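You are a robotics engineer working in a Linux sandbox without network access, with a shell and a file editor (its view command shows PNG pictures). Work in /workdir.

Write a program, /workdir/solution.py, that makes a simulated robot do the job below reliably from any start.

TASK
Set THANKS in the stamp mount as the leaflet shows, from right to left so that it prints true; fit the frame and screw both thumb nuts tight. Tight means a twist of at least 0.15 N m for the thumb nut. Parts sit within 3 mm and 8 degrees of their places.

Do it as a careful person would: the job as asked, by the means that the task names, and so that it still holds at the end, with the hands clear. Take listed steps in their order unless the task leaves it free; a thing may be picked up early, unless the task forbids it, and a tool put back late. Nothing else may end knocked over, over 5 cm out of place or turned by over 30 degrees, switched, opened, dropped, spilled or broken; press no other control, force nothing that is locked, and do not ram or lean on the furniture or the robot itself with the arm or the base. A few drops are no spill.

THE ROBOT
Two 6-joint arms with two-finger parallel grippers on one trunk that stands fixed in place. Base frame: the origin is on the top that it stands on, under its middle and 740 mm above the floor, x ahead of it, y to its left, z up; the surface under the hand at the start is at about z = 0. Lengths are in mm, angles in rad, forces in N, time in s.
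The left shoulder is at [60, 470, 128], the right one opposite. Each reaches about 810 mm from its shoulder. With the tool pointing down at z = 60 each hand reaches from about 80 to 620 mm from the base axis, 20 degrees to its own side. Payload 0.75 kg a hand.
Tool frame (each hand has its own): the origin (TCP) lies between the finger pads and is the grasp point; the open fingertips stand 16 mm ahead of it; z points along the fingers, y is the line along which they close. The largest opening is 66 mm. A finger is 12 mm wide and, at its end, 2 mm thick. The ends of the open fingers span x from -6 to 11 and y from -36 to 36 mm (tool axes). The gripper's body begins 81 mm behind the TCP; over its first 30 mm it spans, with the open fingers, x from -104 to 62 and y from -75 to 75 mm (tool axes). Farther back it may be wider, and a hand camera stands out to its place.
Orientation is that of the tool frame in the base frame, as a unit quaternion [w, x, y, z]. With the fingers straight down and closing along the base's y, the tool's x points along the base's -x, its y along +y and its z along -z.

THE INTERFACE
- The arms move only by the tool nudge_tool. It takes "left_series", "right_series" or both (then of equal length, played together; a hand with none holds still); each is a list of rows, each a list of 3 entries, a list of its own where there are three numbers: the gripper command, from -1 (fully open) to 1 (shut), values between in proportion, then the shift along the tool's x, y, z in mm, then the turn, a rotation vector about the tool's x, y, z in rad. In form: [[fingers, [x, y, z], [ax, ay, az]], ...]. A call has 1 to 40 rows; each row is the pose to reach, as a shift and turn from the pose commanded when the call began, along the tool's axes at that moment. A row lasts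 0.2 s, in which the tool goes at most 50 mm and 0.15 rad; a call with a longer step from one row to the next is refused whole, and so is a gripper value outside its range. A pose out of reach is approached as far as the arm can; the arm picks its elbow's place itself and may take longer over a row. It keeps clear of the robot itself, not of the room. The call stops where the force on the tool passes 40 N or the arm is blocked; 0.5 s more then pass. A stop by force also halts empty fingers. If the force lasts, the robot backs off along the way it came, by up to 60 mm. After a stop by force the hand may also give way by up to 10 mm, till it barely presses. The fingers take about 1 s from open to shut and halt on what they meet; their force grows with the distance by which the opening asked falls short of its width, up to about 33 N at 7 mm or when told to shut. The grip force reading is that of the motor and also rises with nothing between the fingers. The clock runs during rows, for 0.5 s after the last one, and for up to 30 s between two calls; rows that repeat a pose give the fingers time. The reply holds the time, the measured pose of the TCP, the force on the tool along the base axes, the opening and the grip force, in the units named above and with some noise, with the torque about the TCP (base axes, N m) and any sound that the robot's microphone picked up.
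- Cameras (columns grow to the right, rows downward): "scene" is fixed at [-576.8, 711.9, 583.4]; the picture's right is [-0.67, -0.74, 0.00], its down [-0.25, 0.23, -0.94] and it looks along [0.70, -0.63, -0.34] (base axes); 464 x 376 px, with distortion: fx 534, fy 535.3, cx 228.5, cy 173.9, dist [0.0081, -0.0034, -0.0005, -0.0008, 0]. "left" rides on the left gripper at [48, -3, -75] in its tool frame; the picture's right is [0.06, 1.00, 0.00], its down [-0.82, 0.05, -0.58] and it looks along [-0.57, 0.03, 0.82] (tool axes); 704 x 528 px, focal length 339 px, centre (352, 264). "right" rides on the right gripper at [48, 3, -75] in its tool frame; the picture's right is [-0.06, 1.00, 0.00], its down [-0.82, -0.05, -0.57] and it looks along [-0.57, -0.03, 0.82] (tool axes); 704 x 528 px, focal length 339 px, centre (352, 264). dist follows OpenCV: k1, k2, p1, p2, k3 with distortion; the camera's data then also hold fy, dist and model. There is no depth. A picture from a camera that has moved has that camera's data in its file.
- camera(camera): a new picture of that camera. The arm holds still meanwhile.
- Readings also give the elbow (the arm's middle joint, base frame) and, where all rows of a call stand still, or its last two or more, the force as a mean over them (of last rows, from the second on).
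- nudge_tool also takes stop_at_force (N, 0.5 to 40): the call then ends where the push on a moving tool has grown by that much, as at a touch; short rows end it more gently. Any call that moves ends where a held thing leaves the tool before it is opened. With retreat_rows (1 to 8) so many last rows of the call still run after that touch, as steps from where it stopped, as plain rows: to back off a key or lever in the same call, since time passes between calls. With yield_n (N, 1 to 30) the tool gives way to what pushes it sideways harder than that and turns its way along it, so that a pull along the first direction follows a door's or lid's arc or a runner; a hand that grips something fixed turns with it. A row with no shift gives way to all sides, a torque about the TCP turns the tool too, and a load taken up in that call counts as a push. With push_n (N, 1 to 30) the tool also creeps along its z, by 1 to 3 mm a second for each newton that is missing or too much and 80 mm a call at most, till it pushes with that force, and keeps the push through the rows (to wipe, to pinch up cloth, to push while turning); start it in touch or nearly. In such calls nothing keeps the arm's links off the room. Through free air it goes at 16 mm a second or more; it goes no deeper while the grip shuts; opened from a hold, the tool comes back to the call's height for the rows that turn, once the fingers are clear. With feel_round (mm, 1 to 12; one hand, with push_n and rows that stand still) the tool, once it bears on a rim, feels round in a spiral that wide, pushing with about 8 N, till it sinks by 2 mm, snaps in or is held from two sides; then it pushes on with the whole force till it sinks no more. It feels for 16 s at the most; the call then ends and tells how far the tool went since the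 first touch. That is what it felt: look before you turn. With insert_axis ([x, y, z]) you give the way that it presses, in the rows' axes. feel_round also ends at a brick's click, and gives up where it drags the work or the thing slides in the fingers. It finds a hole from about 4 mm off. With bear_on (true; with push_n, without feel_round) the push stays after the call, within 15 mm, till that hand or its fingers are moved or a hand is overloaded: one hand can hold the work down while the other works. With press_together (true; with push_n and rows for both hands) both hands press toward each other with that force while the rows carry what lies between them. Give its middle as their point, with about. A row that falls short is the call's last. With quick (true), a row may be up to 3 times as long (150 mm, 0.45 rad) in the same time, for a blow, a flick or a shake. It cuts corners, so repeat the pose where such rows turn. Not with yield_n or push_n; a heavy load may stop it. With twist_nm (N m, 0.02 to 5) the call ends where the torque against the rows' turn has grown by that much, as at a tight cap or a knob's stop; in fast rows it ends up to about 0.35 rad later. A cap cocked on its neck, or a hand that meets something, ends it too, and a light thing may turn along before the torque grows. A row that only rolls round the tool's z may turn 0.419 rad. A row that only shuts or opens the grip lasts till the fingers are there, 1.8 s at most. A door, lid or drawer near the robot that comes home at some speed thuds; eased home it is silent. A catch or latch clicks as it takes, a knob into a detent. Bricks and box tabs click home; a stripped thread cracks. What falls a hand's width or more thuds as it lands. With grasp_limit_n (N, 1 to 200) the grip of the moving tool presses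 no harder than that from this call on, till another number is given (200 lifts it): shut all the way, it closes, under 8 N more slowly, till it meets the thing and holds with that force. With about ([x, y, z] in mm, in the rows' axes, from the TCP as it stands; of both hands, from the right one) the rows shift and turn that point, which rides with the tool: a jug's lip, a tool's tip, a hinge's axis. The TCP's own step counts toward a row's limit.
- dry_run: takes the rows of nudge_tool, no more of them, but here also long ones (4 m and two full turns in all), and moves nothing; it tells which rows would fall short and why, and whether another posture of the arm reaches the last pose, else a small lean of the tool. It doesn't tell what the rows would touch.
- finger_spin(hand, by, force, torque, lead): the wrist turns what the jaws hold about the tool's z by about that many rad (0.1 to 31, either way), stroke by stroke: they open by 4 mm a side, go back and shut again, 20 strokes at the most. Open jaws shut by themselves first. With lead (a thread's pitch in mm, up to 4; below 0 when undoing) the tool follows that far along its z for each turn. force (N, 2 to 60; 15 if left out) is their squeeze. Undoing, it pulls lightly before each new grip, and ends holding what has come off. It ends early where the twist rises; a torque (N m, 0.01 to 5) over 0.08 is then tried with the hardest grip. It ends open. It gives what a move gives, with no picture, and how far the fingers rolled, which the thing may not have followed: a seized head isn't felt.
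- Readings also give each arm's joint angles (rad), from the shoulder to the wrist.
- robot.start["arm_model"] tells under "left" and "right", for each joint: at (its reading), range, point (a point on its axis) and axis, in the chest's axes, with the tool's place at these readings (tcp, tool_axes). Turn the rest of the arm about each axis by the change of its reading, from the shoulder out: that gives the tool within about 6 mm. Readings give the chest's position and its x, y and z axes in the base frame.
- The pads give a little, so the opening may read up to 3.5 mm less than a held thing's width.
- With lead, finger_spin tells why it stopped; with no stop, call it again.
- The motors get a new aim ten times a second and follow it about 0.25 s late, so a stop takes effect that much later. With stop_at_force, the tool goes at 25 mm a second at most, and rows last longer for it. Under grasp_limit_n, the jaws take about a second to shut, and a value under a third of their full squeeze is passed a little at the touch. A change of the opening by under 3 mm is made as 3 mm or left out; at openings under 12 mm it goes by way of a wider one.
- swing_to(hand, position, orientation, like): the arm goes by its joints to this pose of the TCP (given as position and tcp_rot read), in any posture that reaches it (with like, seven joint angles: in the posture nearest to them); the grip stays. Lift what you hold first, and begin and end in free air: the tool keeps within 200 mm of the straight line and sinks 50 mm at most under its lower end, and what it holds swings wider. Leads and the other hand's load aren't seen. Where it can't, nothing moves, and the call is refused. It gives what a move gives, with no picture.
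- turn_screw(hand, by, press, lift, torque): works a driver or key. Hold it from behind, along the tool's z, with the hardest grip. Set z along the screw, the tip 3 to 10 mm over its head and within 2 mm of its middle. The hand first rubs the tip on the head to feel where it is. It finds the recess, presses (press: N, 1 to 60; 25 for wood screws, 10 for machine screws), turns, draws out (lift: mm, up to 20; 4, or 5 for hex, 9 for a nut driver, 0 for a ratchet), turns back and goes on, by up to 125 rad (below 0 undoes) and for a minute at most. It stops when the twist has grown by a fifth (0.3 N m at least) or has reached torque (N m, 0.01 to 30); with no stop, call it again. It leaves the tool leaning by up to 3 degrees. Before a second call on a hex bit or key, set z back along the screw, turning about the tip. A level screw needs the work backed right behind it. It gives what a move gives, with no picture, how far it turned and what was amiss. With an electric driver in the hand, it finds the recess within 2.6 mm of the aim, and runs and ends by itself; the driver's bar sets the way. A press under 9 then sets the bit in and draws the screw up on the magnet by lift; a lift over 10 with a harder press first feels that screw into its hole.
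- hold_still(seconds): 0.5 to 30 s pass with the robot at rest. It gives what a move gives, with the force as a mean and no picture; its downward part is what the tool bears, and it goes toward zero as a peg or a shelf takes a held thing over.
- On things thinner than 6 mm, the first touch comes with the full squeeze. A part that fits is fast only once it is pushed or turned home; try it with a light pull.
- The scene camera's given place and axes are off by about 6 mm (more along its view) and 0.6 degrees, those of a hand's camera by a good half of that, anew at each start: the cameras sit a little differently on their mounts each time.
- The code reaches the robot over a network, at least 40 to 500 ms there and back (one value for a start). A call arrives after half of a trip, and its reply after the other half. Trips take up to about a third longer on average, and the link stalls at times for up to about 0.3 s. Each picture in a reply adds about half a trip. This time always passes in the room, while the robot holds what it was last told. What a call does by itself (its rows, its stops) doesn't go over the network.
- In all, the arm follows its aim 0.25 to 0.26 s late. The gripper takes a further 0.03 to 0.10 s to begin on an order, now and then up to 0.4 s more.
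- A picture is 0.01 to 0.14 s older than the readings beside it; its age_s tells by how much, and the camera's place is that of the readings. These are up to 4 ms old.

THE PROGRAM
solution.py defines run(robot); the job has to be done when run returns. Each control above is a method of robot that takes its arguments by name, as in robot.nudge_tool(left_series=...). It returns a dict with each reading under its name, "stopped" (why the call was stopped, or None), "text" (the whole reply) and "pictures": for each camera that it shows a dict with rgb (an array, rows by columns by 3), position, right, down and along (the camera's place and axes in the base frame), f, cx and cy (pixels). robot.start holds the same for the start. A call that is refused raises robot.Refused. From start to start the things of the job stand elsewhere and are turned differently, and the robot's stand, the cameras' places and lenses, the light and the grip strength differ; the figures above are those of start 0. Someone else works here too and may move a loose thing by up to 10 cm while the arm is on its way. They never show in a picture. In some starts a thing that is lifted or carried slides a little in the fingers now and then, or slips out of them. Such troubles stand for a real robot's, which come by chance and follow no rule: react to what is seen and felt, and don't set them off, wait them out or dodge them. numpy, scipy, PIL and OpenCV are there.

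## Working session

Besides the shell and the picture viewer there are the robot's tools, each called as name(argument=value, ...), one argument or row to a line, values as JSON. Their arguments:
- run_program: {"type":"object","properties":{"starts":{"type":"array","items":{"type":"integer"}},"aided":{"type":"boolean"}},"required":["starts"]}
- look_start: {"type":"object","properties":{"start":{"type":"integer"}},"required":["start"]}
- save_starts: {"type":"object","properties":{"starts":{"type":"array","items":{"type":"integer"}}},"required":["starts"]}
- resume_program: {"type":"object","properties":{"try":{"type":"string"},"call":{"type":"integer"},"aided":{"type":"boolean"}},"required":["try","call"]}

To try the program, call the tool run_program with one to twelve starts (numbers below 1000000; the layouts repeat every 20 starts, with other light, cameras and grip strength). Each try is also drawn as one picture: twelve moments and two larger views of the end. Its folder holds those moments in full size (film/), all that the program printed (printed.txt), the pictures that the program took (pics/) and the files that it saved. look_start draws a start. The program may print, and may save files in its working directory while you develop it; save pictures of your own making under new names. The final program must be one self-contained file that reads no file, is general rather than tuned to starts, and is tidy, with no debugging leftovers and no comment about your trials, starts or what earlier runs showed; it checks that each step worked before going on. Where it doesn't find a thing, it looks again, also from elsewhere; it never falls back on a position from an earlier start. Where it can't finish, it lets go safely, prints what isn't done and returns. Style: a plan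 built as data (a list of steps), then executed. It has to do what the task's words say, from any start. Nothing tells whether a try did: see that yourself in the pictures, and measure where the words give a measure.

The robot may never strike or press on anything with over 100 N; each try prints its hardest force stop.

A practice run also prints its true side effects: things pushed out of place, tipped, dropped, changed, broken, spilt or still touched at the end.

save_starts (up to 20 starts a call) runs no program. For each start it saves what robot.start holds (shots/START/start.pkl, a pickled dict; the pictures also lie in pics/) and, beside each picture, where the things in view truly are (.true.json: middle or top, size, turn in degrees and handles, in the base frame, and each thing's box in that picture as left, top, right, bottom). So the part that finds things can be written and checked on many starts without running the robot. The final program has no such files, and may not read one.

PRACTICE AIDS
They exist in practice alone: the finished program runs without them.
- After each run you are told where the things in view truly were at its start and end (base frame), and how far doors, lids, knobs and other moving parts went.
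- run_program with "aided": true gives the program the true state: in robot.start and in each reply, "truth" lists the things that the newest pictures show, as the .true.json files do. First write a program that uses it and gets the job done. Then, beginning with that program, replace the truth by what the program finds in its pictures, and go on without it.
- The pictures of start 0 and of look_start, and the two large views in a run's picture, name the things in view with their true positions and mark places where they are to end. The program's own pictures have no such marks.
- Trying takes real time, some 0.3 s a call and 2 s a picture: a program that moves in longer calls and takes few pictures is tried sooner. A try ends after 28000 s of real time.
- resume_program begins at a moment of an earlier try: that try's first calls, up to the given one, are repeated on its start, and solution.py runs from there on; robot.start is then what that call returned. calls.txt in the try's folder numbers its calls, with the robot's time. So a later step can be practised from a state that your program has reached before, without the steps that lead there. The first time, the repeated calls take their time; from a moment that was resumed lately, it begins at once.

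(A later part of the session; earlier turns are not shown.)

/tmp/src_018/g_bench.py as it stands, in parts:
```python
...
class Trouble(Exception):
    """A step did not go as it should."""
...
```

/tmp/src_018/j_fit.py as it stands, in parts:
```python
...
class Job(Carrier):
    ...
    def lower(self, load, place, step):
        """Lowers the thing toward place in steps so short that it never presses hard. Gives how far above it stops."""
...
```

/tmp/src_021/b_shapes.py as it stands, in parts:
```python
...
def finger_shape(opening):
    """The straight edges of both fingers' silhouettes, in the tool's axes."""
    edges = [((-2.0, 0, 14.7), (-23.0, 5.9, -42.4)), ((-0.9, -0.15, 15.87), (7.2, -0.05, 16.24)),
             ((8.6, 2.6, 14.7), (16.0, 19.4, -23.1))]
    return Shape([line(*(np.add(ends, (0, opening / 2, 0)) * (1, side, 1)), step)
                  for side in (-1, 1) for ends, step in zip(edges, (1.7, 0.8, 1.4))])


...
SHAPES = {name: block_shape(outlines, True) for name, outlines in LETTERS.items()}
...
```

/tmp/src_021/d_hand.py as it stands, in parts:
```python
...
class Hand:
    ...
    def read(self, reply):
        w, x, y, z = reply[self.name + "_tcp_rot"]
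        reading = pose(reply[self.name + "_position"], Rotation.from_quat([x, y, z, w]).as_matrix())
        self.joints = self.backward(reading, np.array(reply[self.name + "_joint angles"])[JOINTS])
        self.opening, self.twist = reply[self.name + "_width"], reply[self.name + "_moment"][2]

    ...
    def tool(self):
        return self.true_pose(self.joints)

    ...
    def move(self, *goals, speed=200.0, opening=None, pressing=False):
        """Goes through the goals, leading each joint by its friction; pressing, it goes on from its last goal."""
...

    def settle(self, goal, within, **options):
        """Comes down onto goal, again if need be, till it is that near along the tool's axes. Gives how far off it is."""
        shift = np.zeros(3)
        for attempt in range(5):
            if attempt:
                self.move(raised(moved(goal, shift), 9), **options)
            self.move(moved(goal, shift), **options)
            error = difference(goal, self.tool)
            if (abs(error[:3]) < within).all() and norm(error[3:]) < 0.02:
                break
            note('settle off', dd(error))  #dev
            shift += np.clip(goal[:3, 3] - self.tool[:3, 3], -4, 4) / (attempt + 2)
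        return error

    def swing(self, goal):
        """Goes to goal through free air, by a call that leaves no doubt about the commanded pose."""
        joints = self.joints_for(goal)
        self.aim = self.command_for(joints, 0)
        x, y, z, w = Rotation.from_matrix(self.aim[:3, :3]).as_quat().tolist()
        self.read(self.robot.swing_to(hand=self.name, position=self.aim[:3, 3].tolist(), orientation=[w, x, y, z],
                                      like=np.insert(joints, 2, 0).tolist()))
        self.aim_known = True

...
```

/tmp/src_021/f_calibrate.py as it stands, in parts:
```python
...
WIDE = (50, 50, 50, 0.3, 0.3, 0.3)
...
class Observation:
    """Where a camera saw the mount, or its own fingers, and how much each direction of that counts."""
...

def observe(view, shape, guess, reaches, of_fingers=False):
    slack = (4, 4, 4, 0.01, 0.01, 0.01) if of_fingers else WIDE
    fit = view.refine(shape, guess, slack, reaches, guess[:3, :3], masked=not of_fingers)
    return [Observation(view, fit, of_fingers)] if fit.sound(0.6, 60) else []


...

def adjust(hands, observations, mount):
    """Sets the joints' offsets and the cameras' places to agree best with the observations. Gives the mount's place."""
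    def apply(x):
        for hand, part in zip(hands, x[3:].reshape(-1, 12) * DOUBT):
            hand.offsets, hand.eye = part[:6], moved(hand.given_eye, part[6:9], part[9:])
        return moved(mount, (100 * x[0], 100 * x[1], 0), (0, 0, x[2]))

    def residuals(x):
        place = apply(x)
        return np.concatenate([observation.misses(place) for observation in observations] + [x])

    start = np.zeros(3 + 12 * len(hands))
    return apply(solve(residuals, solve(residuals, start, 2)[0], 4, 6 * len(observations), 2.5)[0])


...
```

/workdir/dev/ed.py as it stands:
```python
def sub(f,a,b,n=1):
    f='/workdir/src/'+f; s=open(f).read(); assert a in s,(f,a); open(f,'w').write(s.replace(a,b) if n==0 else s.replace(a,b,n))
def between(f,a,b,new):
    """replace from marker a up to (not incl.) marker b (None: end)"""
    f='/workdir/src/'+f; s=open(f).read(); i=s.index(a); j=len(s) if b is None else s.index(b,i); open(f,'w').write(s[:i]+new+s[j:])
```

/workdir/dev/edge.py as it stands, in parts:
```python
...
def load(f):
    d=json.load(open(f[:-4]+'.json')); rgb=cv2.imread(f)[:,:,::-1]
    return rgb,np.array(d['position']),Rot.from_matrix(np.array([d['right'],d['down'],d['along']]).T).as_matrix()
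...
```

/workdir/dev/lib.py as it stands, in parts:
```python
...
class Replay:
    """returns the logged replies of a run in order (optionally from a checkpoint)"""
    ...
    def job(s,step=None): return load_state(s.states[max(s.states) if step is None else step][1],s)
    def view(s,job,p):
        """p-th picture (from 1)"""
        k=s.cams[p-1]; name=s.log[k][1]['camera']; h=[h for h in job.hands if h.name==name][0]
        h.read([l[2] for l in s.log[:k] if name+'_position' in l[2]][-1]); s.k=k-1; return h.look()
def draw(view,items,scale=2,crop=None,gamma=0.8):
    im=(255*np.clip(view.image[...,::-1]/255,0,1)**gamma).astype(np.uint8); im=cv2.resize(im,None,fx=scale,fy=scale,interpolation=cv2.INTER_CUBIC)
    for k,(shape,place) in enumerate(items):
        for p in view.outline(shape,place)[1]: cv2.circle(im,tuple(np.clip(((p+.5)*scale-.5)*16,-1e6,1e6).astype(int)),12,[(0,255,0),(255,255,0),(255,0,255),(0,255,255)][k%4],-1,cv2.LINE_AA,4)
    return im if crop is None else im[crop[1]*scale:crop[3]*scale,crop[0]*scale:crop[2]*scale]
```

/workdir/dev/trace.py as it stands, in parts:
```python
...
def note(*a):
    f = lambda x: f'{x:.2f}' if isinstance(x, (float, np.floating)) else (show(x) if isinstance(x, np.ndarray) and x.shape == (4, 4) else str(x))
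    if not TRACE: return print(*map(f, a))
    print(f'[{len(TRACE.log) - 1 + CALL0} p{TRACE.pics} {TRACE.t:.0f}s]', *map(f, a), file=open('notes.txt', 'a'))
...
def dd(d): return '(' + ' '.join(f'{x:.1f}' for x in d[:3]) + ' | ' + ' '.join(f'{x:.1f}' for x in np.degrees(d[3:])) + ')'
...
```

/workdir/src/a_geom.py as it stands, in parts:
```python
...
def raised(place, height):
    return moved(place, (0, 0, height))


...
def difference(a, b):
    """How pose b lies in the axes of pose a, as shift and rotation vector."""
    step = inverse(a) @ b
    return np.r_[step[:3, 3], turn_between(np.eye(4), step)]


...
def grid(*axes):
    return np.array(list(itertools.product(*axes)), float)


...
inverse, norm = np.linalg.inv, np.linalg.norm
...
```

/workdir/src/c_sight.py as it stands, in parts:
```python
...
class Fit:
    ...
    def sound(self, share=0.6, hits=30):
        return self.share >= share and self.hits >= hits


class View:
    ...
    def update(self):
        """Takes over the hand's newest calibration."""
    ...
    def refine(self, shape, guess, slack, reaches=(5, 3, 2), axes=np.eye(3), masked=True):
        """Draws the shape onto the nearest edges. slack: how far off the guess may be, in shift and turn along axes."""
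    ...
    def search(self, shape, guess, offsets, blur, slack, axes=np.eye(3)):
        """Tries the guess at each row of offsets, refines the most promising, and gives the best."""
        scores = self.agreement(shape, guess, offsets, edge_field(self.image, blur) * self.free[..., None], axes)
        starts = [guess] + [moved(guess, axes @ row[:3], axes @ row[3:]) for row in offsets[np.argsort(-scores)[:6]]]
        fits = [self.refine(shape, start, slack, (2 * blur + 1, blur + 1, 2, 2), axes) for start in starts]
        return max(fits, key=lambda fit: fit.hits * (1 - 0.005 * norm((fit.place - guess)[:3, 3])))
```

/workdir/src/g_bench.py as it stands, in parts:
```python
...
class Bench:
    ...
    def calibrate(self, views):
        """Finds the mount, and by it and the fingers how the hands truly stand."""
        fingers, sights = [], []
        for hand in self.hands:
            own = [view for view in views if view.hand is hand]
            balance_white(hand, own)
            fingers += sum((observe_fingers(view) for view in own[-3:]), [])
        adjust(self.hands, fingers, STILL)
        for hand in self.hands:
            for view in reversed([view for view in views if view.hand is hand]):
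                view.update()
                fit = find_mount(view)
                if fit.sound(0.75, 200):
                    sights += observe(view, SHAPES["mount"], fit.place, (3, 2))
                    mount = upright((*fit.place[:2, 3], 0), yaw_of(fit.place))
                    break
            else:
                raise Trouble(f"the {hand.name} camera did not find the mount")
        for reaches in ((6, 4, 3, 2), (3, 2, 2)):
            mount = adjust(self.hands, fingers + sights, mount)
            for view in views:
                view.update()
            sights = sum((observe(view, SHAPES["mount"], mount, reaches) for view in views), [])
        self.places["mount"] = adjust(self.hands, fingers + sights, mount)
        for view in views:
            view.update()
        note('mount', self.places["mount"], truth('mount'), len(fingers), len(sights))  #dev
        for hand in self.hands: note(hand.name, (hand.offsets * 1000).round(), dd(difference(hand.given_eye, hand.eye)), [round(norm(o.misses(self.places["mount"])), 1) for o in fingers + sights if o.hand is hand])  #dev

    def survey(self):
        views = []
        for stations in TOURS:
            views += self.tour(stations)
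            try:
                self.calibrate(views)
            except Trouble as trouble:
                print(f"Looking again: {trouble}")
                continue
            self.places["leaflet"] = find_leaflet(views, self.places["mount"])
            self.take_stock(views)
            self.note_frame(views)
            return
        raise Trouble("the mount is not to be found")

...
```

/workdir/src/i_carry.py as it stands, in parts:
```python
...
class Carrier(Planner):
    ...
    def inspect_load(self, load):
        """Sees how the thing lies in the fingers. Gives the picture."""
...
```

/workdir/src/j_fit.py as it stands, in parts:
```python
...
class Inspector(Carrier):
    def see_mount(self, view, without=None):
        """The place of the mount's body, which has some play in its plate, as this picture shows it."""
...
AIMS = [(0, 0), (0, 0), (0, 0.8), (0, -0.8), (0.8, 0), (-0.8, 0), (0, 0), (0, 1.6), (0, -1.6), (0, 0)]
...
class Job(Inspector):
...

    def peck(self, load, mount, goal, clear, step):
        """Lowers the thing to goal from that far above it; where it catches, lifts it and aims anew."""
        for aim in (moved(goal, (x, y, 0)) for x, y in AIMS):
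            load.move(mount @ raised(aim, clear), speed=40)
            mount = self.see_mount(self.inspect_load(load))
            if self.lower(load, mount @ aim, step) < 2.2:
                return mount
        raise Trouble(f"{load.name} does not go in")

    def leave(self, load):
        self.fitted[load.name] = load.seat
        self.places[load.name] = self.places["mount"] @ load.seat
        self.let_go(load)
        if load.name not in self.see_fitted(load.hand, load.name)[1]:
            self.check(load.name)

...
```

```bash
cd /workdir; awk '/STEP 11 /,/STEP 13 /' runs/022_start213/notes.txt | cut -c1-200 | head -90
```

```text
[340 p53 801s] ==== STEP 11 fit second nut
[340 p53 801s] approach second nut left 1.20 <263.4 83.4 17.6 y0.0 t0.0,-0.1> relay
[343 p54 810s] spot second nut <260.7 84.9 -0.3 y0.0 t0.0,-0.0> 83 0.94 True ['264,84,6/71/0', '336,22,35/-179/0']
[346 p54 817s] take second nut (-0.7 0.1 -0.2 | -0.1 -0.0 -0.3) 24.50 33.40
[346 p54 817s] relay <240.0 44.0 0.0 y0.0 t0.0,0.0> <244.1 44.1 18.4 y0.3 t0.0,0.1>
[350 p55 823s] held second nut (0.9 0.3 1.2 | 0.0 -0.1 -0.0) 64 0.96 <241.7 44.9 31.8 y0.3 t-0.4,0.0> ['244,44,38/72/0', '336,22,35/-179/0'] 24.50
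[352 p55 828s]   lower (-0.5 0.9 1.6 | 0.0 0.0 -0.2) [0.5, -0.4, 3.7] ['241,44,7/71/0', '336,22,35/-179/0']
[353 p55 830s]   lower (-0.9 -0.2 -0.4 | -0.1 0.0 -0.2) [0.1, 1.6, 9.1] ['241,43,6/71/0', '336,22,35/-179/0']
[355 p55 834s] approach second nut right 0.00 <242.5 43.8 18.2 y-0.2 t0.0,0.0> direct
[359 p56 843s] spot second nut <237.5 42.7 -0.7 y0.0 t0.1,-0.0> 65 0.76 True ['241,43,6/71/0', '336,22,35/-179/0']
[361 p56 848s] settle off (-2.2 1.9 -1.7 | 0.1 0.0 0.2)
[363 p56 852s] settle off (-1.5 1.3 -3.7 | -0.4 -0.2 0.1)
[365 p56 855s] settle off (-0.2 0.1 2.8 | -0.0 0.0 0.2)
[367 p56 858s] settle off (0.2 1.3 -2.7 | -0.5 -0.3 0.4)
[369 p56 862s] settle off (-0.7 0.7 -5.1 | -0.3 0.0 0.2)
[369 p56 862s] take second nut (-0.7 0.7 -5.1 | -0.3 0.0 0.2) 37.10 0.10
[369 p56 862s] TROUBLE fit second nut the grasp on second nut missed
[370 p56 865s] ==== STEP 12 fit second nut
[370 p56 865s] approach second nut right 0.00 <240.9 42.7 17.5 y-0.2 t-0.1,0.0> direct
[373 p57 868s] spot second nut <237.5 42.8 -0.7 y-0.0 t0.1,0.0> 66 0.76 True ['241,43,6/71/0', '336,22,35/-179/0']
[375 p57 873s] settle off (-2.2 2.1 -1.7 | 0.1 -0.1 0.3)
[377 p57 877s] settle off (-0.5 1.4 -4.9 | -0.3 -0.2 0.2)
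[380 p57 881s] take second nut (-0.8 0.5 1.2 | 0.1 -0.2 0.0) 24.50 32.60
[384 p58 889s] held second nut (0.3 0.6 -0.4 | -0.0 -0.3 0.0) 58 0.83 <330.9 -159.6 67.6 y89.7 t-0.1,-0.4> ['336,-159,73/162/1', '336,22,35/-179/0'] 24.50
[384 p58 889s] mount (-0.3 -0.2 -0.2 | -0.5 -0.0 -0.5) 568 0.81
[386 p59 894s] held second nut (0.0 0.0 -0.0 | 0.1 -0.2 0.0) 54 0.77 <331.8 -159.2 47.4 y89.6 t-0.2,0.4> ['337,-159,53/161/0', '336,22,35/-179/0'] 24.50
[386 p59 894s] mount (-0.6 -0.7 0.5 | -0.6 0.0 -0.5) 542 0.81
[387 p59 897s]   lower (2.0 -1.8 9.1 | -0.2 -0.1 0.2) [2.7, 1.8, 3.3] ['336,-159,51/162/0', '336,22,35/-179/0']
[388 p59 898s]   lower (1.6 -1.3 6.7 | 0.0 0.3 0.2) [0.0, -0.8, 2.9] ['336,-160,49/162/1', '336,22,35/-179/0']
[389 p59 900s]   lower (1.9 -1.5 5.3 | -0.1 0.1 0.2) [2.2, 2.1, 5.1] ['336,-159,47/162/0', '336,22,35/-179/0']
[390 p59 902s]   lower (2.2 -1.6 3.8 | -0.1 0.1 0.2) [3.6, 3.8, 12.0] ['336,-159,46/162/1', '336,23,35/-179/0']
[391 p59 903s]   lower (2.6 -1.7 3.5 | -0.1 -0.0 -0.1) [5.3, 4.5, 13.4] ['336,-159,46/162/2', '336,23,35/-179/0']
[393 p60 905s] held second nut (0.1 0.0 -0.2 | 0.1 0.8 -0.0) 62 0.89 <329.5 -160.5 46.6 y89.5 t0.2,1.5> ['334,-160,52/162/2', '336,23,35/-179/0'] 24.10
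[393 p60 905s] mount (-0.4 -0.1 -0.0 | -0.5 -0.0 -0.4) 547 0.81
[394 p60 908s]   lower (2.1 -0.8 9.4 | 0.1 0.2 -0.0) [8.1, 10.8, -0.9] ['335,-159,51/162/2', '336,23,35/-179/0']
[395 p60 910s]   lower (1.6 -1.2 6.6 | 0.1 -0.0 -0.0) [0.6, 1.4, 2.9] ['336,-159,49/162/1', '336,23,35/-179/0']
[396 p60 912s]   lower (1.9 -1.2 4.5 | 0.1 -0.0 -0.0) [-0.5, -0.3, 3.9] ['336,-159,47/162/1', '336,23,35/-179/0']
[397 p60 913s]   lower (2.3 -1.9 3.7 | -0.0 -0.2 -0.0) [1.1, 1.6, 12.2] ['336,-159,46/162/1', '336,23,35/-179/0']
[398 p60 914s]   lower (2.4 -2.0 3.7 | -0.0 -0.2 -0.0) [1.0, 0.9, 11.9] ['336,-159,46/162/1', '336,23,35/-179/0']
[400 p61 916s] held second nut (-0.1 -0.0 0.1 | 0.1 0.4 -0.0) 62 0.89 <329.6 -160.9 46.2 y89.6 t0.3,1.4> ['334,-161,52/162/2', '336,23,35/-179/0'] 24.10
[400 p61 916s] mount (-0.2 -0.4 0.1 | -0.6 0.0 -0.4) 544 0.80
[401 p61 920s]   lower (1.7 -1.0 10.4 | -0.2 0.4 -0.0) [7.8, 10.1, -0.3] ['336,-159,52/163/1', '336,23,35/-179/0']
[402 p61 921s]   lower (1.7 -1.6 8.5 | -0.1 -0.0 0.0) [1.5, 2.2, 4.4] ['336,-159,51/163/1', '336,23,35/-179/0']
[403 p61 923s]   lower (1.6 -1.4 6.2 | -0.1 -0.0 0.0) [1.7, 2.1, 4.5] ['336,-159,48/163/1', '336,23,35/-179/0']
[404 p61 924s]   lower (1.7 -2.0 3.8 | -0.1 -0.0 0.0) [0.3, 1.7, 4.3] ['336,-159,46/163/1', '336,23,35/-179/0']
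[405 p61 926s]   lower (1.7 -2.1 3.6 | -0.1 -0.0 0.0) [0.6, 0.7, 12.0] ['337,-159,46/163/1', '336,23,35/-179/0']
[407 p62 928s] held second nut (-0.0 0.1 -0.0 | 0.1 0.3 0.0) 61 0.87 <330.0 -160.9 45.4 y89.6 t0.2,0.8> ['335,-161,51/163/1', '336,23,35/-179/0'] 24.10
[407 p62 928s] mount (-0.6 -0.5 0.3 | -0.6 -0.0 -0.4) 547 0.81
[408 p62 931s]   lower (2.2 -1.2 9.3 | -0.1 -0.0 -0.0) [7.3, 9.1, -1.0] ['336,-160,52/163/1', '336,23,35/-179/0']
[409 p62 933s]   lower (1.8 -1.2 7.2 | -0.2 -0.1 -0.1) [1.6, 2.2, 3.8] ['336,-160,50/163/1', '336,23,35/-179/0']
[410 p62 934s]   lower (1.9 -1.7 5.1 | -0.2 -0.1 -0.1) [1.8, 1.1, 5.1] ['336,-160,48/163/1', '336,23,35/-179/0']
[411 p62 936s]   lower (2.3 -1.9 3.5 | -0.2 -0.1 -0.1) [1.5, 2.0, 10.3] ['336,-160,46/163/1', '336,23,35/-179/0']
[412 p62 937s]   lower (2.5 -2.0 3.4 | -0.3 -0.2 -0.1) [2.9, 4.1, 15.5] ['336,-160,46/163/1', '336,23,35/-179/0']
[414 p63 939s] held second nut (-0.2 -0.0 0.4 | 0.1 0.4 -0.0) 58 0.83 <331.5 -159.2 48.4 y89.5 t-0.0,1.0> ['336,-159,54/163/1', '336,23,35/-179/0'] 24.10
[414 p63 939s] mount (-0.3 -0.3 0.5 | -0.6 -0.0 -0.3) 550 0.83
[415 p63 943s]   lower (2.7 -1.3 10.5 | -0.3 -0.0 -0.1) [7.5, 9.1, -0.6] ['337,-159,53/163/1', '336,23,35/-179/0']
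[416 p63 944s]   lower (2.4 0.2 7.9 | -0.2 -0.2 -0.3) [2.0, 2.5, 4.3] ['335,-159,50/163/1', '336,23,35/-179/0']
[417 p63 946s]   lower (2.1 0.0 3.6 | 0.0 -0.0 -0.1) [-2.7, -2.2, 1.8] ['335,-159,46/163/1', '336,23,35/-179/0']
[418 p63 947s]   lower (2.1 0.0 3.5 | 0.0 -0.0 -0.1) [-0.2, 0.3, 9.6] ['335,-159,46/163/1', '336,23,35/-179/0']
[419 p63 949s]   lower (2.2 -0.1 3.5 | 0.0 -0.0 -0.1) [-3.0, -3.2, 10.8] ['335,-159,46/163/1', '336,23,35/-179/0']
[421 p64 951s] held second nut (0.0 0.0 -0.2 | 0.1 0.2 0.0) 63 0.90 <329.0 -161.6 45.1 y89.6 t0.2,1.1> ['334,-161,51/163/1', '336,23,35/-179/0'] 24.10
[421 p64 951s] mount (-0.4 -0.4 0.5 | -0.7 -0.0 -0.3) 542 0.80
[422 p64 955s]   lower (0.9 -1.6 7.4 | -0.3 0.1 -0.1) [2.6, 1.6, 4.4] ['335,-160,50/163/1', '336,23,35/-179/0']
[423 p64 956s]   lower (1.2 -1.8 4.3 | -0.3 0.1 -0.1) [1.4, 1.3, 4.5] ['335,-160,47/163/1', '336,23,35/-179/0']
[424 p64 958s]   lower (1.7 -2.1 3.2 | -0.4 0.0 -0.1) [4.3, 3.6, 12.3] ['336,-159,46/163/1', '336,23,35/-179/0']
[425 p64 960s]   lower (1.8 -2.2 3.2 | -0.4 0.0 -0.1) [2.5, 3.2, 14.8] ['336,-159,46/163/1', '336,23,35/-179/0']
[427 p65 961s] held second nut (-0.0 0.0 0.2 | 0.1 0.1 0.0) 59 0.84 <330.9 -159.3 48.2 y89.6 t-0.2,0.8> ['336,-159,54/163/1', '336,23,35/-179/0'] 24.10
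[427 p65 961s] mount (-0.3 -0.2 0.3 | -0.6 -0.0 -0.3) 553 0.83
[428 p65 965s]   lower (2.1 -0.8 10.3 | -0.1 -0.2 -0.2) [0.1, 1.0, 2.4] ['336,-159,52/163/1', '336,23,35/-179/0']
[429 p65 967s]   lower (1.5 -0.5 7.9 | 0.0 0.1 -0.2) [-0.1, -0.1, 3.0] ['335,-159,50/163/1', '336,23,35/-179/0']
[430 p65 968s]   lower (1.7 -0.6 4.9 | 0.2 0.2 -0.2) [0.1, 0.6, 4.0] ['336,-159,47/163/1', '336,23,35/-179/0']
[431 p65 970s]   lower (1.6 -1.0 4.0 | 0.0 0.1 -0.2) [1.0, 1.4, 9.1] ['336,-159,46/163/1', '336,23,35/-179/0']
[432 p65 971s]   lower (1.8 -1.1 4.0 | 0.1 0.0 -0.2) [0.5, 1.2, 13.1] ['336,-159,46/163/1', '336,23,35/-179/0']
[434 p66 973s] held second nut (0.1 -0.0 -0.3 | 0.0 0.1 -0.0) 58 0.83 <331.4 -156.6 47.5 y89.7 t-0.2,0.7> ['336,-156,53/163/1', '336,23,35/-179/0'] 24.10
[434 p66 973s] mount (0.1 -0.3 0.3 | -0.6 -0.0 -0.3) 545 0.81
[435 p66 976s]   lower (1.9 -1.0 9.5 | -0.5 0.2 0.1) [8.0, 9.7, -1.5] ['336,-158,52/163/1', '336,23,35/-179/0']
[436 p66 978s]   lower (0.8 -1.6 6.2 | -0.3 0.3 0.3) [-1.2, -0.6, 2.4] ['337,-159,49/163/1', '336,23,35/-179/0']
[437 p66 980s]   lower (0.3 -1.5 3.4 | -0.0 0.6 0.3) [-1.2, 0.3, 4.3] ['337,-159,46/163/1', '336,23,35/-179/0']
[438 p66 981s]   lower (0.4 -1.7 3.3 | -0.0 0.4 0.3) [-0.9, 0.2, 11.5] ['337,-159,46/163/1', '336,23,35/-179/0']
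[439 p66 983s]   lower (0.6 -1.9 3.2 | -0.1 0.5 0.3) [-1.2, -1.0, 14.2] ['337,-159,46/163/1', '336,23,35/-179/0']
[441 p67 985s] held second nut (-0.1 0.0 0.2 | 0.0 0.4 -0.0) 61 0.87 <330.2 -161.8 45.1 y90.0 t0.2,1.5> ['335,-161,51/163/2', '336,23,35/-179/0'] 24.10
[441 p67 985s] mount (0.0 -0.4 0.3 | -0.6 -0.1 -0.2) 550 0.82
[442 p67 988s]   lower (2.9 -2.2 7.9 | -0.1 0.1 0.0) [1.4, 3.1, 4.5] ['337,-160,50/163/1', '336,23,35/-179/0']
[443 p67 990s]   lower (2.7 -2.1 4.5 | -0.1 0.1 0.0) [0.3, 2.4, 3.6] ['337,-160,47/163/1', '336,23,35/-179/0']
[444 p67 992s]   lower (2.8 -2.4 3.6 | -0.2 0.0 0.0) [1.0, 1.2, 10.9] ['338,-160,46/163/1', '336,23,35/-179/0']
[445 p67 993s]   lower (2.9 -2.6 3.5 | -0.3 -0.1 -0.0) [4.5, 5.7, 15.6] ['338,-160,46/163/1', '336,23,35/-179/0']
[447 p68 995s] held second nut (-0.2 -0.0 0.4 | -0.0 0.3 -0.0) 60 0.86 <332.5 -160.2 48.1 y89.8 t-0.2,0.9> ['337,-160,53/163/1', '336,23,35/-179/0'] 24.10
[447 p68 995s] mount (0.0 -0.2 0.5 | -0.6 0.0 -0.1) 551 0.83
[448 p68 999s]   lower (1.8 -1.0 10.3 | -0.2 -0.1 0.0) [2.4, 2.9, 5.2] ['337,-159,52/163/0', '336,23,35/-179/0']
[449 p68 1000s]   lower (1.2 -1.0 5.9 | 0.1 0.2 -0.1) [-3.3, -3.1, 2.4] ['336,-159,48/163/1', '336,23,35/-179/0']
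```

```bash
cd /workdir; cat > /tmp/q.py <<'EOF'
exec(open('dev/lib.py').read())
r=Replay('22/201'); job=r.job(1)
ims=[]
for p in (1,2,3,4,5,48):
    v=r.view(job,p)
    h=v.hand; eye=h.eye; h.eye=h.given_eye; v.update()
    sh=finger_shape(v.opening)
    fit=v.refine(sh,v.tool,(4,4,4,.01,.01,.01),(30,20,12,8,5,3,2),v.tool[:3,:3],masked=False)
    print(p,h.name,v.opening,dd(difference(v.tool,fit.place)),fit.hits,fit.share)
    ims.append(draw(v,[(sh,fit.place)],1,(0,200,704,528)))
    h.eye=eye
cv2.imwrite('/tmp/v.png',np.vstack([np.hstack(ims[k:k+2]) for k in (0,2,4)]))
EOF
python3 /tmp/q.py
```

```text
1 left 65.9 (5.7 -4.3 -3.8 | -0.1 0.1 0.1) 149 0.9933333333333333
2 left 65.9 (2.9 -1.5 5.3 | 0.1 -0.2 1.1) 94 0.6266666666666667
3 left 65.9 (2.4 -1.0 7.0 | 0.1 -0.2 1.3) 90 0.6
4 left 65.9 (2.8 -1.4 5.5 | -0.1 -0.3 1.0) 98 0.6533333333333333
5 left 65.9 (2.8 -1.3 5.7 | -0.3 -0.4 1.0) 95 0.6333333333333333
48 left 65.9 (5.6 -4.3 -3.5 | -0.1 0.1 0.1) 149 0.9933333333333333
```

View /tmp/v.png

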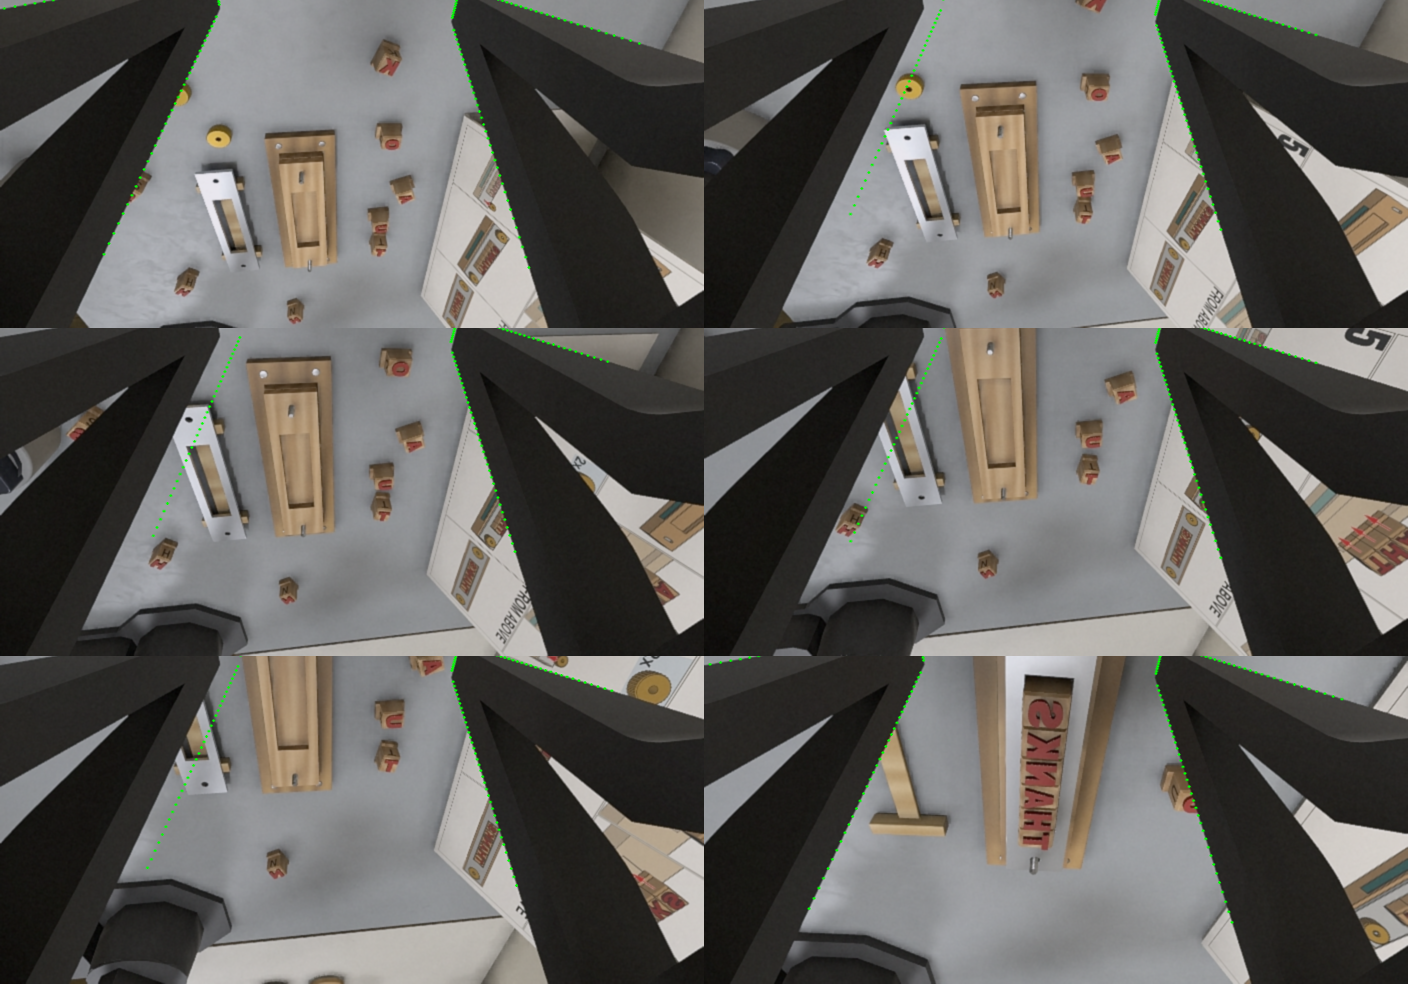

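```bash
cd /workdir; cat > /tmp/q.py <<'EOF'
import glob,re,numpy as np
np.set_printoptions(precision=1,suppress=True,linewidth=200)
rows=[]
for d in sorted(glob.glob('runs/02[12]_start*')):
    step=None; pecks={}; cur=None
    for l in open(d+'/notes.txt'):
        if '==== STEP' in l: step=' '.join(l.split()[5:])
        if '] held' in l:
            cur=[]; m=re.search(r'<(\S+) (\S+) \S+ y(\S+)',l); yaw=np.radians(float(m[3])); pos=(float(m[1]),float(m[2])); pecks.setdefault(step,[]).append((pos,cur))
        if '  lower' in l:
            v=list(map(float,re.search(r'\((.*?)\)',l)[1].replace('|','').split())); f=eval(re.search(r'\) (\[.*?\])',l)[1])
            b=np.array([[np.cos(yaw),-np.sin(yaw)],[np.sin(yaw),np.cos(yaw)]])@v[:2]
            r=np.array(pos)-(60,-470); r/=np.linalg.norm(r)
            cur.append((b@r,b@(-r[1],r[0]),v[2]))
    out=[]
    for s,ps in pecks.items():
        ps=[(p,np.array(c)) for p,c in ps if len(c)>=3]
        if not ps: continue
        allr=np.vstack([c[1:3] for p,c in ps]); 
        out.append(f"{s.split()[2][:2]}@{np.hypot(ps[0][0][0]-60,ps[0][0][1]+470):.0f}:{allr[:,0].mean():.1f},{allr[:,1].mean():.1f}"+(f"x{len(ps)}" if len(ps)>1 else ''))
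        rows+=[c[:3,:2].T.ravel() for p,c in ps[:2]]
    print(d[5:].replace('_start','/'),' '.join(out))
R=np.array(rows); np.set_printoptions(precision=2); print(R.mean(0),R.std(0)); print(np.corrcoef(R.T))
EOF
python3 /tmp/q.py
```

```text
021/100 S@521:0.3,1.9 fr@477:-0.6,0.0x2 fi@556:0.6,0.2x2 se@403:-0.9,0.2x5
021/101 T@425:0.6,0.5 H@440:0.0,-0.3 A@458:-0.2,-0.1 A@457:-0.0,-0.0 S@503:-0.0,0.6 fr@462:-0.6,-0.1 se@387:0.1,1.4
021/11 T@456:-0.5,0.7 H@469:-0.4,0.5 A@487:-0.0,1.4 N@501:0.0,0.2 K@517:-0.5,-0.0 fr@490:-0.6,0.5 se@420:-0.0,0.5
021/112 T@341:0.5,-0.5 H@357:1.2,-0.2x2 A@508:0.4,0.6x2 N@384:0.1,0.2 K@399:0.4,0.9 S@414:1.9,0.5 fr@375:1.0,-0.4 fi@452:0.9,0.2 se@307:0.5,0.8
021/115 T@554:0.3,-0.0x2 H@392:-0.1,-0.1 A@551:-0.6,-0.1x2 N@425:-0.1,0.4 K@440:-0.9,-0.8 fr@413:0.3,0.5 fi@492:0.7,0.6 se@338:-0.1,-0.0
021/116 T@445:0.5,0.0 H@460:-0.1,0.1 N@489:0.2,-0.2 S@519:1.3,1.3 fr@480:-0.6,0.2 se@407:0.0,0.3
021/117 T@376:0.0,-0.7 H@388:0.4,-0.1 A@401:-0.3,-0.7 N@416:0.3,-0.3 N@415:-0.7,-0.9 K@430:-0.6,-1.0 fr@407:-0.2,-0.2 fi@479:-0.3,-0.1 se@346:-0.5,0.3
021/118 T@449:0.2,0.1 T@448:0.2,0.2 S@523:0.3,0.2 fr@482:0.1,0.1 fi@564:0.7,-0.2 se@409:0.3,0.8
021/119 T@448:0.2,-0.2 N@492:-0.1,0.7x2 fr@484:0.1,0.2 se@414:-0.3,0.4
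021/13 T@446:-0.0,-0.3 H@460:0.4,0.4 A@478:0.2,-1.0x2 N@492:-0.2,0.3 K@508:0.0,-0.4 S@521:0.5,-0.4 fr@481:0.4,-0.3 se@408:-0.1,0.2
021/7 T@537:-0.5,-0.4 N@491:-0.4,-1.0 K@507:-0.2,0.4 S@521:-0.1,0.5 fr@482:-1.0,-1.0x3 fi@563:-0.3,-0.3x2 se@537:-0.6,0.4
021/9 T@450:0.2,0.1 H@464:0.1,-0.1 A@480:0.3,-0.3 N@497:-0.2,0.0 K@512:-1.2,-0.8 S@524:-1.3,-0.6 fr@486:-0.9,0.9x2 se@415:-0.5,0.3
022/201 T@424:-0.3,-0.7 H@441:0.2,-0.3 A@456:0.2,-0.4 S@503:0.4,0.5 fr@464:-0.3,-0.8 fi@546:-0.0,0.2
022/202 T@544:0.4,0.7x2 A@477:-0.6,-1.6 N@491:-0.9,-1.5 S@521:1.0,-0.1 fr@483:-0.7,-1.0 fi@563:-1.0,-1.0 se@410:0.8,-0.1
022/203 T@446:-0.2,0.9 H@460:-0.6,-0.4 N@490:-1.2,0.1 fr@480:-0.5,-0.9 se@408:-0.2,0.5
022/204 T@448:-0.1,-0.2 fr@484:-0.5,-0.0 se@412:-0.4,0.5
022/205 H@394:-0.1,-1.0 A@542:-0.1,0.8x2 N@428:-0.2,-0.4 S@456:0.6,0.1 fr@414:-0.4,-1.2 fi@494:0.4,-0.3 se@342:-0.6,0.5x3
022/206 H@464:-0.2,-0.6 A@480:-0.7,-0.7 N@495:-0.3,0.3 K@511:-1.7,1.0 S@524:-0.6,-0.0 fr@485:-0.7,-0.3 fi@564:0.4,-0.7 se@414:-0.2,-0.9x2
022/207 T@448:-0.4,-0.5 H@462:-0.6,0.0 N@492:-0.3,-0.8 K@507:-0.5,-0.9 S@524:-1.3,-0.5 fr@483:-1.0,0.2 fi@561:-0.1,0.3x2 se@411:-1.4,0.3
022/208 A@410:-0.6,0.6 N@470:0.2,0.5 K@443:-0.2,0.6 fr@414:0.2,-0.3 fi@493:0.2,-0.2 se@341:0.5,0.3
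022/210 T@453:0.3,0.2 H@466:-0.5,0.1 A@482:0.5,0.5 N@497:-0.1,-0.8 K@512:-0.3,-0.0 S@537:-0.4,-0.1x2 fr@489:0.0,0.9 fi@566:0.5,0.8 se@416:-0.7,1.9x11 se@418:-0.8,2.3x11 se@419:-1.1,1.6x5
022/211 H@472:0.2,0.8 N@502:0.1,0.9 S@531:0.1,-0.4x2 fr@491:-0.8,0.4 fi@571:-0.4,-1.4 se@420:-0.3,-0.9
022/213 T@446:0.5,0.5 H@460:0.6,0.1 A@480:0.7,0.6 N@493:0.1,0.3 K@507:0.3,0.0 S@522:1.6,0.4 fr@482:0.1,0.7 fi@563:0.2,0.1 se@413:2.2,0.0x11 se@414:2.7,-0.0x11 se@413:2.6,-0.3x10 se@414:3.1,-1.0x10
022/214 T@441:-0.2,-0.8 H@457:-0.2,-0.1 S@517:-0.3,-0.4 fr@478:-0.8,0.0 se@406:-0.5,0.2
[-0.03 -0.02  0.02  0.1   0.07  0.05] [0.9  0.83 0.83 0.85 0.79 0.78]
[[ 1.    0.73  0.6  -0.1  -0.1  -0.07]
 [ 0.73  1.    0.86  0.01  0.03  0.06]
 [ 0.6   0.86  1.    0.03  0.05  0.1 ]
 [-0.1   0.01  0.03  1.    0.88  0.79]
 [-0.1   0.03  0.05  0.88  1.    0.92]
 [-0.07  0.06  0.1   0.79  0.92  1.  ]]
```

```bash
cd /workdir; cat > /tmp/q.py <<'EOF'
exec(open('dev/lib.py').read())
import copy,sys
for d in sorted(glob.glob('runs/02[012]_start*')):
    n=d.split('/')[1].replace('_start','/')
    r=Replay(n); job=r.job(1); out=[]
    for h,ps in zip(job.hands,(range(1,6),range(6,14))):
        vs=[r.view(job,p) for p in ps]; h.eye=h.given_eye
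        for v in vs: v.update()
        sh=finger_shape(vs[-1].opening)
        f=lambda v,g,re: v.refine(sh,g,(4,4,4,.01,.01,.01),re,v.tool[:3,:3],masked=False)
        singles=[f(v,v.tool,(30,20,12,8,5,3,2)) for v in vs]
        m=copy.copy(vs[-1]); m.image=np.median([v.image for v in vs],axis=0)
        m2=copy.copy(vs[-1]); m2.image=np.mean([v.image for v in vs],axis=0)
        a=f(m,m.tool,(30,20,12,8,5,3,2)); b=f(m2,m.tool,(30,20,12,8,5,3,2))
        out.append(f"{h.name[0]} singles {min(s.share for s in singles):.2f}-{max(s.share for s in singles):.2f} med {a.share:.2f} mean {b.share:.2f} {dd(difference(m.tool,b.place))} d{norm(difference(a.place,b.place)[:3]):.1f}")
    print(n,' || '.join(out))
EOF
python3 /tmp/q.py
```

```text
020/10 l singles 0.95-1.00 med 0.99 mean 1.00 (1.3 -0.5 0.7 | -0.0 0.7 -0.2) d0.0 || r singles 0.96-1.00 med 1.00 mean 1.00 (0.7 2.4 -1.2 | -0.1 0.1 -0.1) d0.0
020/2 l singles 0.96-1.00 med 0.99 mean 1.00 (3.4 -2.1 -4.9 | 0.2 -0.1 0.3) d0.0 || r singles 0.99-1.00 med 1.00 mean 1.00 (-1.8 4.2 2.9 | -0.3 -0.0 -0.1) d0.0
021/100 l singles 0.97-1.00 med 0.99 mean 1.00 (-5.7 1.0 8.3 | 0.2 -0.2 0.1) d0.0 || r singles 0.94-1.00 med 1.00 mean 1.00 (-2.0 -2.0 3.2 | -0.4 0.2 -0.1) d0.0
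021/101 l singles 0.98-0.99 med 1.00 mean 1.00 (-3.8 0.2 3.0 | 0.1 -0.2 0.0) d0.0 || r singles 0.93-1.00 med 1.00 mean 1.00 (-0.1 0.9 -0.9 | -0.6 0.1 0.1) d0.0
021/11 l singles 0.98-1.00 med 1.00 mean 1.00 (0.5 -2.8 -5.9 | 0.3 -0.1 0.8) d0.0 || r singles 0.98-1.00 med 1.00 mean 1.00 (-2.5 1.6 3.4 | -0.4 -0.1 0.0) d0.0
021/112 l singles 0.99-1.00 med 1.00 mean 1.00 (0.4 -0.7 0.8 | 0.0 -0.2 -0.0) d0.0 || r singles 0.98-1.00 med 1.00 mean 1.00 (-2.2 2.6 -2.2 | -0.4 0.1 -0.7) d0.0
021/115 l singles 0.99-0.99 med 0.99 mean 1.00 (2.6 0.5 -2.2 | 0.3 -0.1 0.6) d0.0 || r singles 0.97-1.00 med 1.00 mean 1.00 (-3.2 -3.5 5.6 | -0.2 -0.2 -0.0) d0.0
021/116 l singles 0.97-0.99 med 1.00 mean 1.00 (-0.7 2.0 -3.2 | -0.1 -0.3 0.2) d0.0 || r singles 0.99-1.00 med 1.00 mean 1.00 (0.1 -2.7 -0.5 | -0.6 -0.1 0.7) d0.0
021/117 l singles 0.96-1.00 med 1.00 mean 1.00 (1.7 -1.2 5.2 | 0.1 -0.5 0.0) d0.0 || r singles 0.99-1.00 med 1.00 mean 1.00 (-0.6 2.3 -8.3 | -0.2 -0.5 -0.4) d0.0
021/118 l singles 0.98-1.00 med 0.99 mean 1.00 (1.9 3.4 3.1 | -0.1 0.1 0.3) d0.0 || r singles 0.99-1.00 med 1.00 mean 1.00 (1.0 -3.3 -1.4 | -0.1 0.1 -0.2) d0.0
021/119 l singles 0.97-1.00 med 1.00 mean 1.00 (-0.7 -0.3 0.5 | 0.2 -0.1 0.1) d0.0 || r singles 0.99-1.00 med 1.00 mean 1.00 (-5.6 -1.1 4.0 | -0.0 0.1 0.2) d0.0
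021/13 l singles 0.99-1.00 med 0.98 mean 0.99 (-2.8 1.5 -0.8 | -0.0 -0.2 0.3) d0.0 || r singles 0.99-1.00 med 1.00 mean 1.00 (-1.3 0.6 2.5 | -0.3 -0.0 -0.0) d0.0
021/7 l singles 0.98-1.00 med 0.98 mean 1.00 (0.7 0.4 -7.4 | 0.1 -0.0 0.2) d0.0 || r singles 0.99-1.00 med 1.00 mean 1.00 (-2.2 5.0 3.5 | -0.3 0.0 -0.2) d0.0
021/9 l singles 0.98-0.99 med 1.00 mean 1.00 (2.3 3.2 -5.1 | -0.5 -0.2 0.1) d0.0 || r singles 0.99-1.00 med 1.00 mean 1.00 (-0.4 1.1 5.5 | 0.0 -0.1 -0.4) d0.0
022/201 l singles 0.60-0.99 med 0.60 mean 0.64 (2.8 -1.4 5.6 | -0.2 -0.4 1.0) d2.6 || r singles 0.97-1.00 med 1.00 mean 1.00 (-1.5 1.1 1.7 | 0.1 -0.0 -0.3) d0.0
022/202 l singles 0.98-1.00 med 1.00 mean 1.00 (-1.9 0.3 5.6 | -0.1 -0.1 0.5) d0.0 || r singles 0.97-1.00 med 1.00 mean 1.00 (4.8 -0.6 -5.8 | -0.3 -0.5 -0.1) d0.0
022/203 l singles 0.98-1.00 med 0.99 mean 1.00 (-0.3 1.4 -2.2 | -0.0 -0.1 -0.1) d0.0 || r singles 0.99-1.00 med 1.00 mean 1.00 (0.1 -2.8 2.7 | -0.2 -0.1 -0.1) d0.0
022/204 l singles 0.99-1.00 med 1.00 mean 1.00 (-1.1 2.0 -0.3 | -0.3 -0.1 0.1) d0.0 || r singles 0.99-1.00 med 1.00 mean 1.00 (1.0 2.9 2.7 | 0.2 0.0 -0.5) d0.0
022/205 l singles 0.98-1.00 med 1.00 mean 1.00 (-1.1 1.1 1.1 | 0.4 -0.0 -0.4) d0.0 || r singles 0.97-1.00 med 1.00 mean 1.00 (-0.3 0.3 -1.2 | -0.2 -0.2 -0.3) d0.0
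022/206 l singles 0.99-1.00 med 0.99 mean 1.00 (1.1 -2.3 -7.2 | 0.2 0.3 0.5) d0.0 || r singles 0.94-1.00 med 1.00 mean 1.00 (9.0 0.1 -8.5 | -0.3 -0.1 -0.4) d0.0
022/207 l singles 0.99-0.99 med 0.98 mean 1.00 (-1.7 0.7 -2.1 | -0.1 -0.5 0.3) d0.0 || r singles 0.98-1.00 med 1.00 mean 1.00 (-0.9 1.7 0.7 | 0.0 -0.3 -0.4) d0.0
022/208 l singles 0.96-1.00 med 1.00 mean 1.00 (4.2 -0.1 -1.3 | -0.0 0.2 -0.1) d0.0 || r singles 0.97-1.00 med 1.00 mean 1.00 (1.4 2.8 -5.2 | -0.5 -0.3 -0.2) d0.0
022/210 l singles 0.97-1.00 med 0.99 mean 1.00 (1.2 0.9 0.3 | 0.4 0.1 0.1) d0.0 || r singles 0.97-1.00 med 1.00 mean 1.00 (1.5 -0.2 -1.4 | 0.0 -0.5 -0.5) d0.0
022/211 l singles 0.99-1.00 med 1.00 mean 1.00 (2.6 2.2 -1.2 | 0.0 -0.3 0.1) d0.0 || r singles 0.98-1.00 med 1.00 mean 1.00 (-2.8 -0.3 4.9 | -0.1 -0.1 0.1) d0.0
022/213 l singles 0.99-1.00 med 1.00 mean 1.00 (-4.3 4.0 2.2 | 0.0 -0.1 -0.0) d0.0 || r singles 0.98-1.00 med 1.00 mean 1.00 (5.1 2.2 -8.3 | -0.4 -0.4 0.0) d0.0
022/214 l singles 0.98-1.00 med 1.00 mean 1.00 (3.0 -0.8 0.9 | 0.2 -0.3 -0.1) d0.0 || r singles 0.98-1.00 med 1.00 mean 1.00 (1.8 -0.5 -1.2 | -0.2 -0.4 0.1) d0.0
```

```bash
cd /workdir; cat > /tmp/e.py <<'EOF'
exec(open('/workdir/dev/ed.py').read())
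between('f_calibrate.py','def observe(view','def adjust','''def observe_mount(view, guess, reaches):
    fit = view.refine(SHAPES["mount"], guess, WIDE, reaches, guess[:3, :3])
    return [Observation(view, fit, False)] if fit.sound(0.6, 60) else []


def observe_fingers(view):
    """Seeks the fingers from where the camera should see them, and from places round that, till all their edges fit."""
    for shift in sorted(grid(*[(-6, 0, 6)] * 3), key=norm):
        fit = view.refine(finger_shape(view.opening), moved(view.tool, shift), (4, 4, 4, 0.01, 0.01, 0.01),
                          (30, 20, 12, 8, 5, 3, 2), view.tool[:3, :3], masked=False)
        if fit.sound(0.88, 100):
            return [Observation(view, fit, True)]
    return []


''')
sub('g_bench.py','''            fingers += sum((observe_fingers(view) for view in own[-3:]), [])
''','''            fingers += sum((observe_fingers(view) for view in own[-4:]), [])
            if not any(observation.hand is hand for observation in fingers):
                raise Trouble(f"the {hand.name} camera did not find its fingers")
''')
sub('g_bench.py','observe(view, SHAPES["mount"], fit.place, (3, 2))','observe_mount(view, fit.place, (3, 2))')
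sub('g_bench.py','observe(view, SHAPES["mount"], mount, reaches)','observe_mount(view, mount, reaches)')
sub('g_bench.py','raise Trouble("the mount is not to be found")','raise Trouble("the hands cannot take their bearings")')
between('d_hand.py','    def settle','    def swing','''    def settle(self, goal, within, **options):
        """Comes down onto goal, again if need be, till it is that near along the tool's axes. Gives how far off it is."""
        shift = np.zeros(3)
        for attempt in range(5):
            if attempt:
                self.move(raised(moved(goal, shift), 9), **options)
            self.move(moved(goal, shift), **options)
            deeper = 0
            while deeper < 4 and (short := self.tool[2, 3] - goal[2, 3]) > within[2]:
                deeper += min(0.7 * short, 3)
                self.move(raised(moved(goal, shift), -deeper), pressing=True, **options)
                note('  deeper', short, deeper, dd(difference(goal, self.tool)))  #dev
            error = difference(goal, self.tool)
            if (abs(error[:3]) < within).all() and norm(error[3:]) < 0.02:
                break
            note('settle off', dd(error))  #dev
            shift += np.clip(goal[:3, 3] - self.tool[:3, 3], -4, 4) / (attempt + 2)
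        return error

''')
between('j_fit.py','    def peck','    def leave','''    def peck(self, load, mount, goal, clear, step):
        """Lowers the thing to goal from that far above it; where it catches, lifts it and aims anew."""
        lead = np.zeros(3)
        for aim in (moved(goal, (x, y, 0)) for x, y in AIMS):
            load.move(moved(mount @ raised(aim, clear), lead), speed=40)
            mount = self.see_mount(self.inspect_load(load))
            if self.lower(load, moved(mount @ aim, lead), step) < 2.2:
                return mount
            lead[:2] = np.clip(lead[:2] + 0.6 * (mount @ aim - load.place)[:2, 3], -4, 4)
        raise Trouble(f"{load.name} does not go in")

''')
EOF
python3 /tmp/e.py; cat > /tmp/q.py <<'EOF'
exec(open('dev/lib.py').read())
import time
for n in ['22/201','22/206']:
    r=Replay(n,0); job=r.job(0); t=time.time(); job.survey(); print(time.time()-t)
EOF
python3 /tmp/q.py 2>&1 | cut -c1-200
```

```text
mount <290.6 -68.2 0.0 y-0.4 t0.0,0.0> [] 8 13
left [  41.   14.  -10. -114.  -42.  -10.] (3.9 2.7 6.5 | -0.1 0.0 -0.1) [np.float64(0.5), np.float64(0.5), np.float64(0.4), np.float64(0.4), np.float64(2.2), np.float64(1.3), np.float64(1.3), np.floa
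right [-16.  -0.  -1.  31. -13.  51.] (-1.0 -0.2 -2.2 | -0.1 -0.1 0.3) [np.float64(0.6), np.float64(0.6), np.float64(0.6), np.float64(0.5), np.float64(1.1), np.float64(0.9), np.float64(0.6), np.float6
leaflet <486.0 -130.0 0.0 y-0.7 t0.0,0.0> <485.4 -141.2 0.4 y-0.7 t0.3,0.0> 127 0.99 
found O <395.1 61.4 0.0 y85.0 t0.0,0.0> 0.90 []
found N <255.6 -333.8 0.0 y25.0 t0.0,0.0> 0.89 []
found K <385.9 165.0 0.0 y-25.0 t0.0,0.0> 0.89 []
found U <390.0 -95.1 0.0 y-85.0 t0.0,0.0> 0.90 []
found T <392.0 -152.6 0.0 y-10.0 t0.0,0.0> 0.90 []
found A <419.4 -35.8 0.0 y-70.0 t0.0,0.0> 0.88 []
found first nut <202.0 69.7 -0.4 y-0.0 t0.0,0.0> 0.90 []
found second nut <171.5 130.9 -0.2 y-0.0 t0.1,0.1> 0.90 []
found H <102.3 -210.9 0.0 y-45.0 t0.0,0.0> 0.88 []
found S <92.4 4.3 0.0 y-50.0 t0.0,0.0> 0.89 []
frame <190.7 -82.3 12.4 y1.1 t0.1,-0.0> []
15.469267129898071
mount <335.4 -68.1 0.0 y0.2 t0.0,0.0> [] 8 13
left [-13.   0.   2.  10.   9. -57.] (1.6 -3.6 6.5 | -0.3 0.4 -0.3) [np.float64(0.3), np.float64(0.4), np.float64(0.4), np.float64(0.4), np.float64(0.9), np.float64(0.6), np.float64(0.5), np.float64(1
right [ -1.   1.  -4.  16.   4. -54.] (0.9 2.5 12.0 | 0.0 -0.4 0.1) [np.float64(0.4), np.float64(0.3), np.float64(0.4), np.float64(0.5), np.float64(0.6), np.float64(0.6), np.float64(0.4), np.float64(0
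leaflet <520.0 -80.0 0.0 y-0.7 t0.0,0.0> <520.3 -81.0 2.3 y-1.1 t0.5,0.2> 97 0.98 
found N <265.5 -261.2 0.0 y110.0 t0.0,0.0> 0.87 []
found S <386.3 -242.0 0.0 y100.0 t0.0,0.0> 0.87 []
found U <435.8 -93.6 0.0 y-85.0 t0.0,0.0> 0.88 []
found O <438.5 62.5 0.0 y80.0 t0.0,0.0> 0.87 []
found H <439.8 -189.5 0.0 y30.0 t0.0,0.0> 0.87 []
found A <182.0 116.5 0.0 y110.0 t0.0,0.0> 0.87 []
found K <159.3 62.5 0.0 y-55.0 t0.0,0.0> 0.86 []
found first nut <176.2 -152.3 -0.3 y0.0 t0.1,-0.0> 0.70 []
found T <477.4 -32.3 0.0 y-10.0 t0.0,0.0> 0.84 []
found second nut <154.9 -211.6 -0.3 y0.0 t0.1,-0.0> 0.70 []
frame <231.6 -35.9 12.0 y1.3 t0.3,0.3> []
14.319971084594727
```

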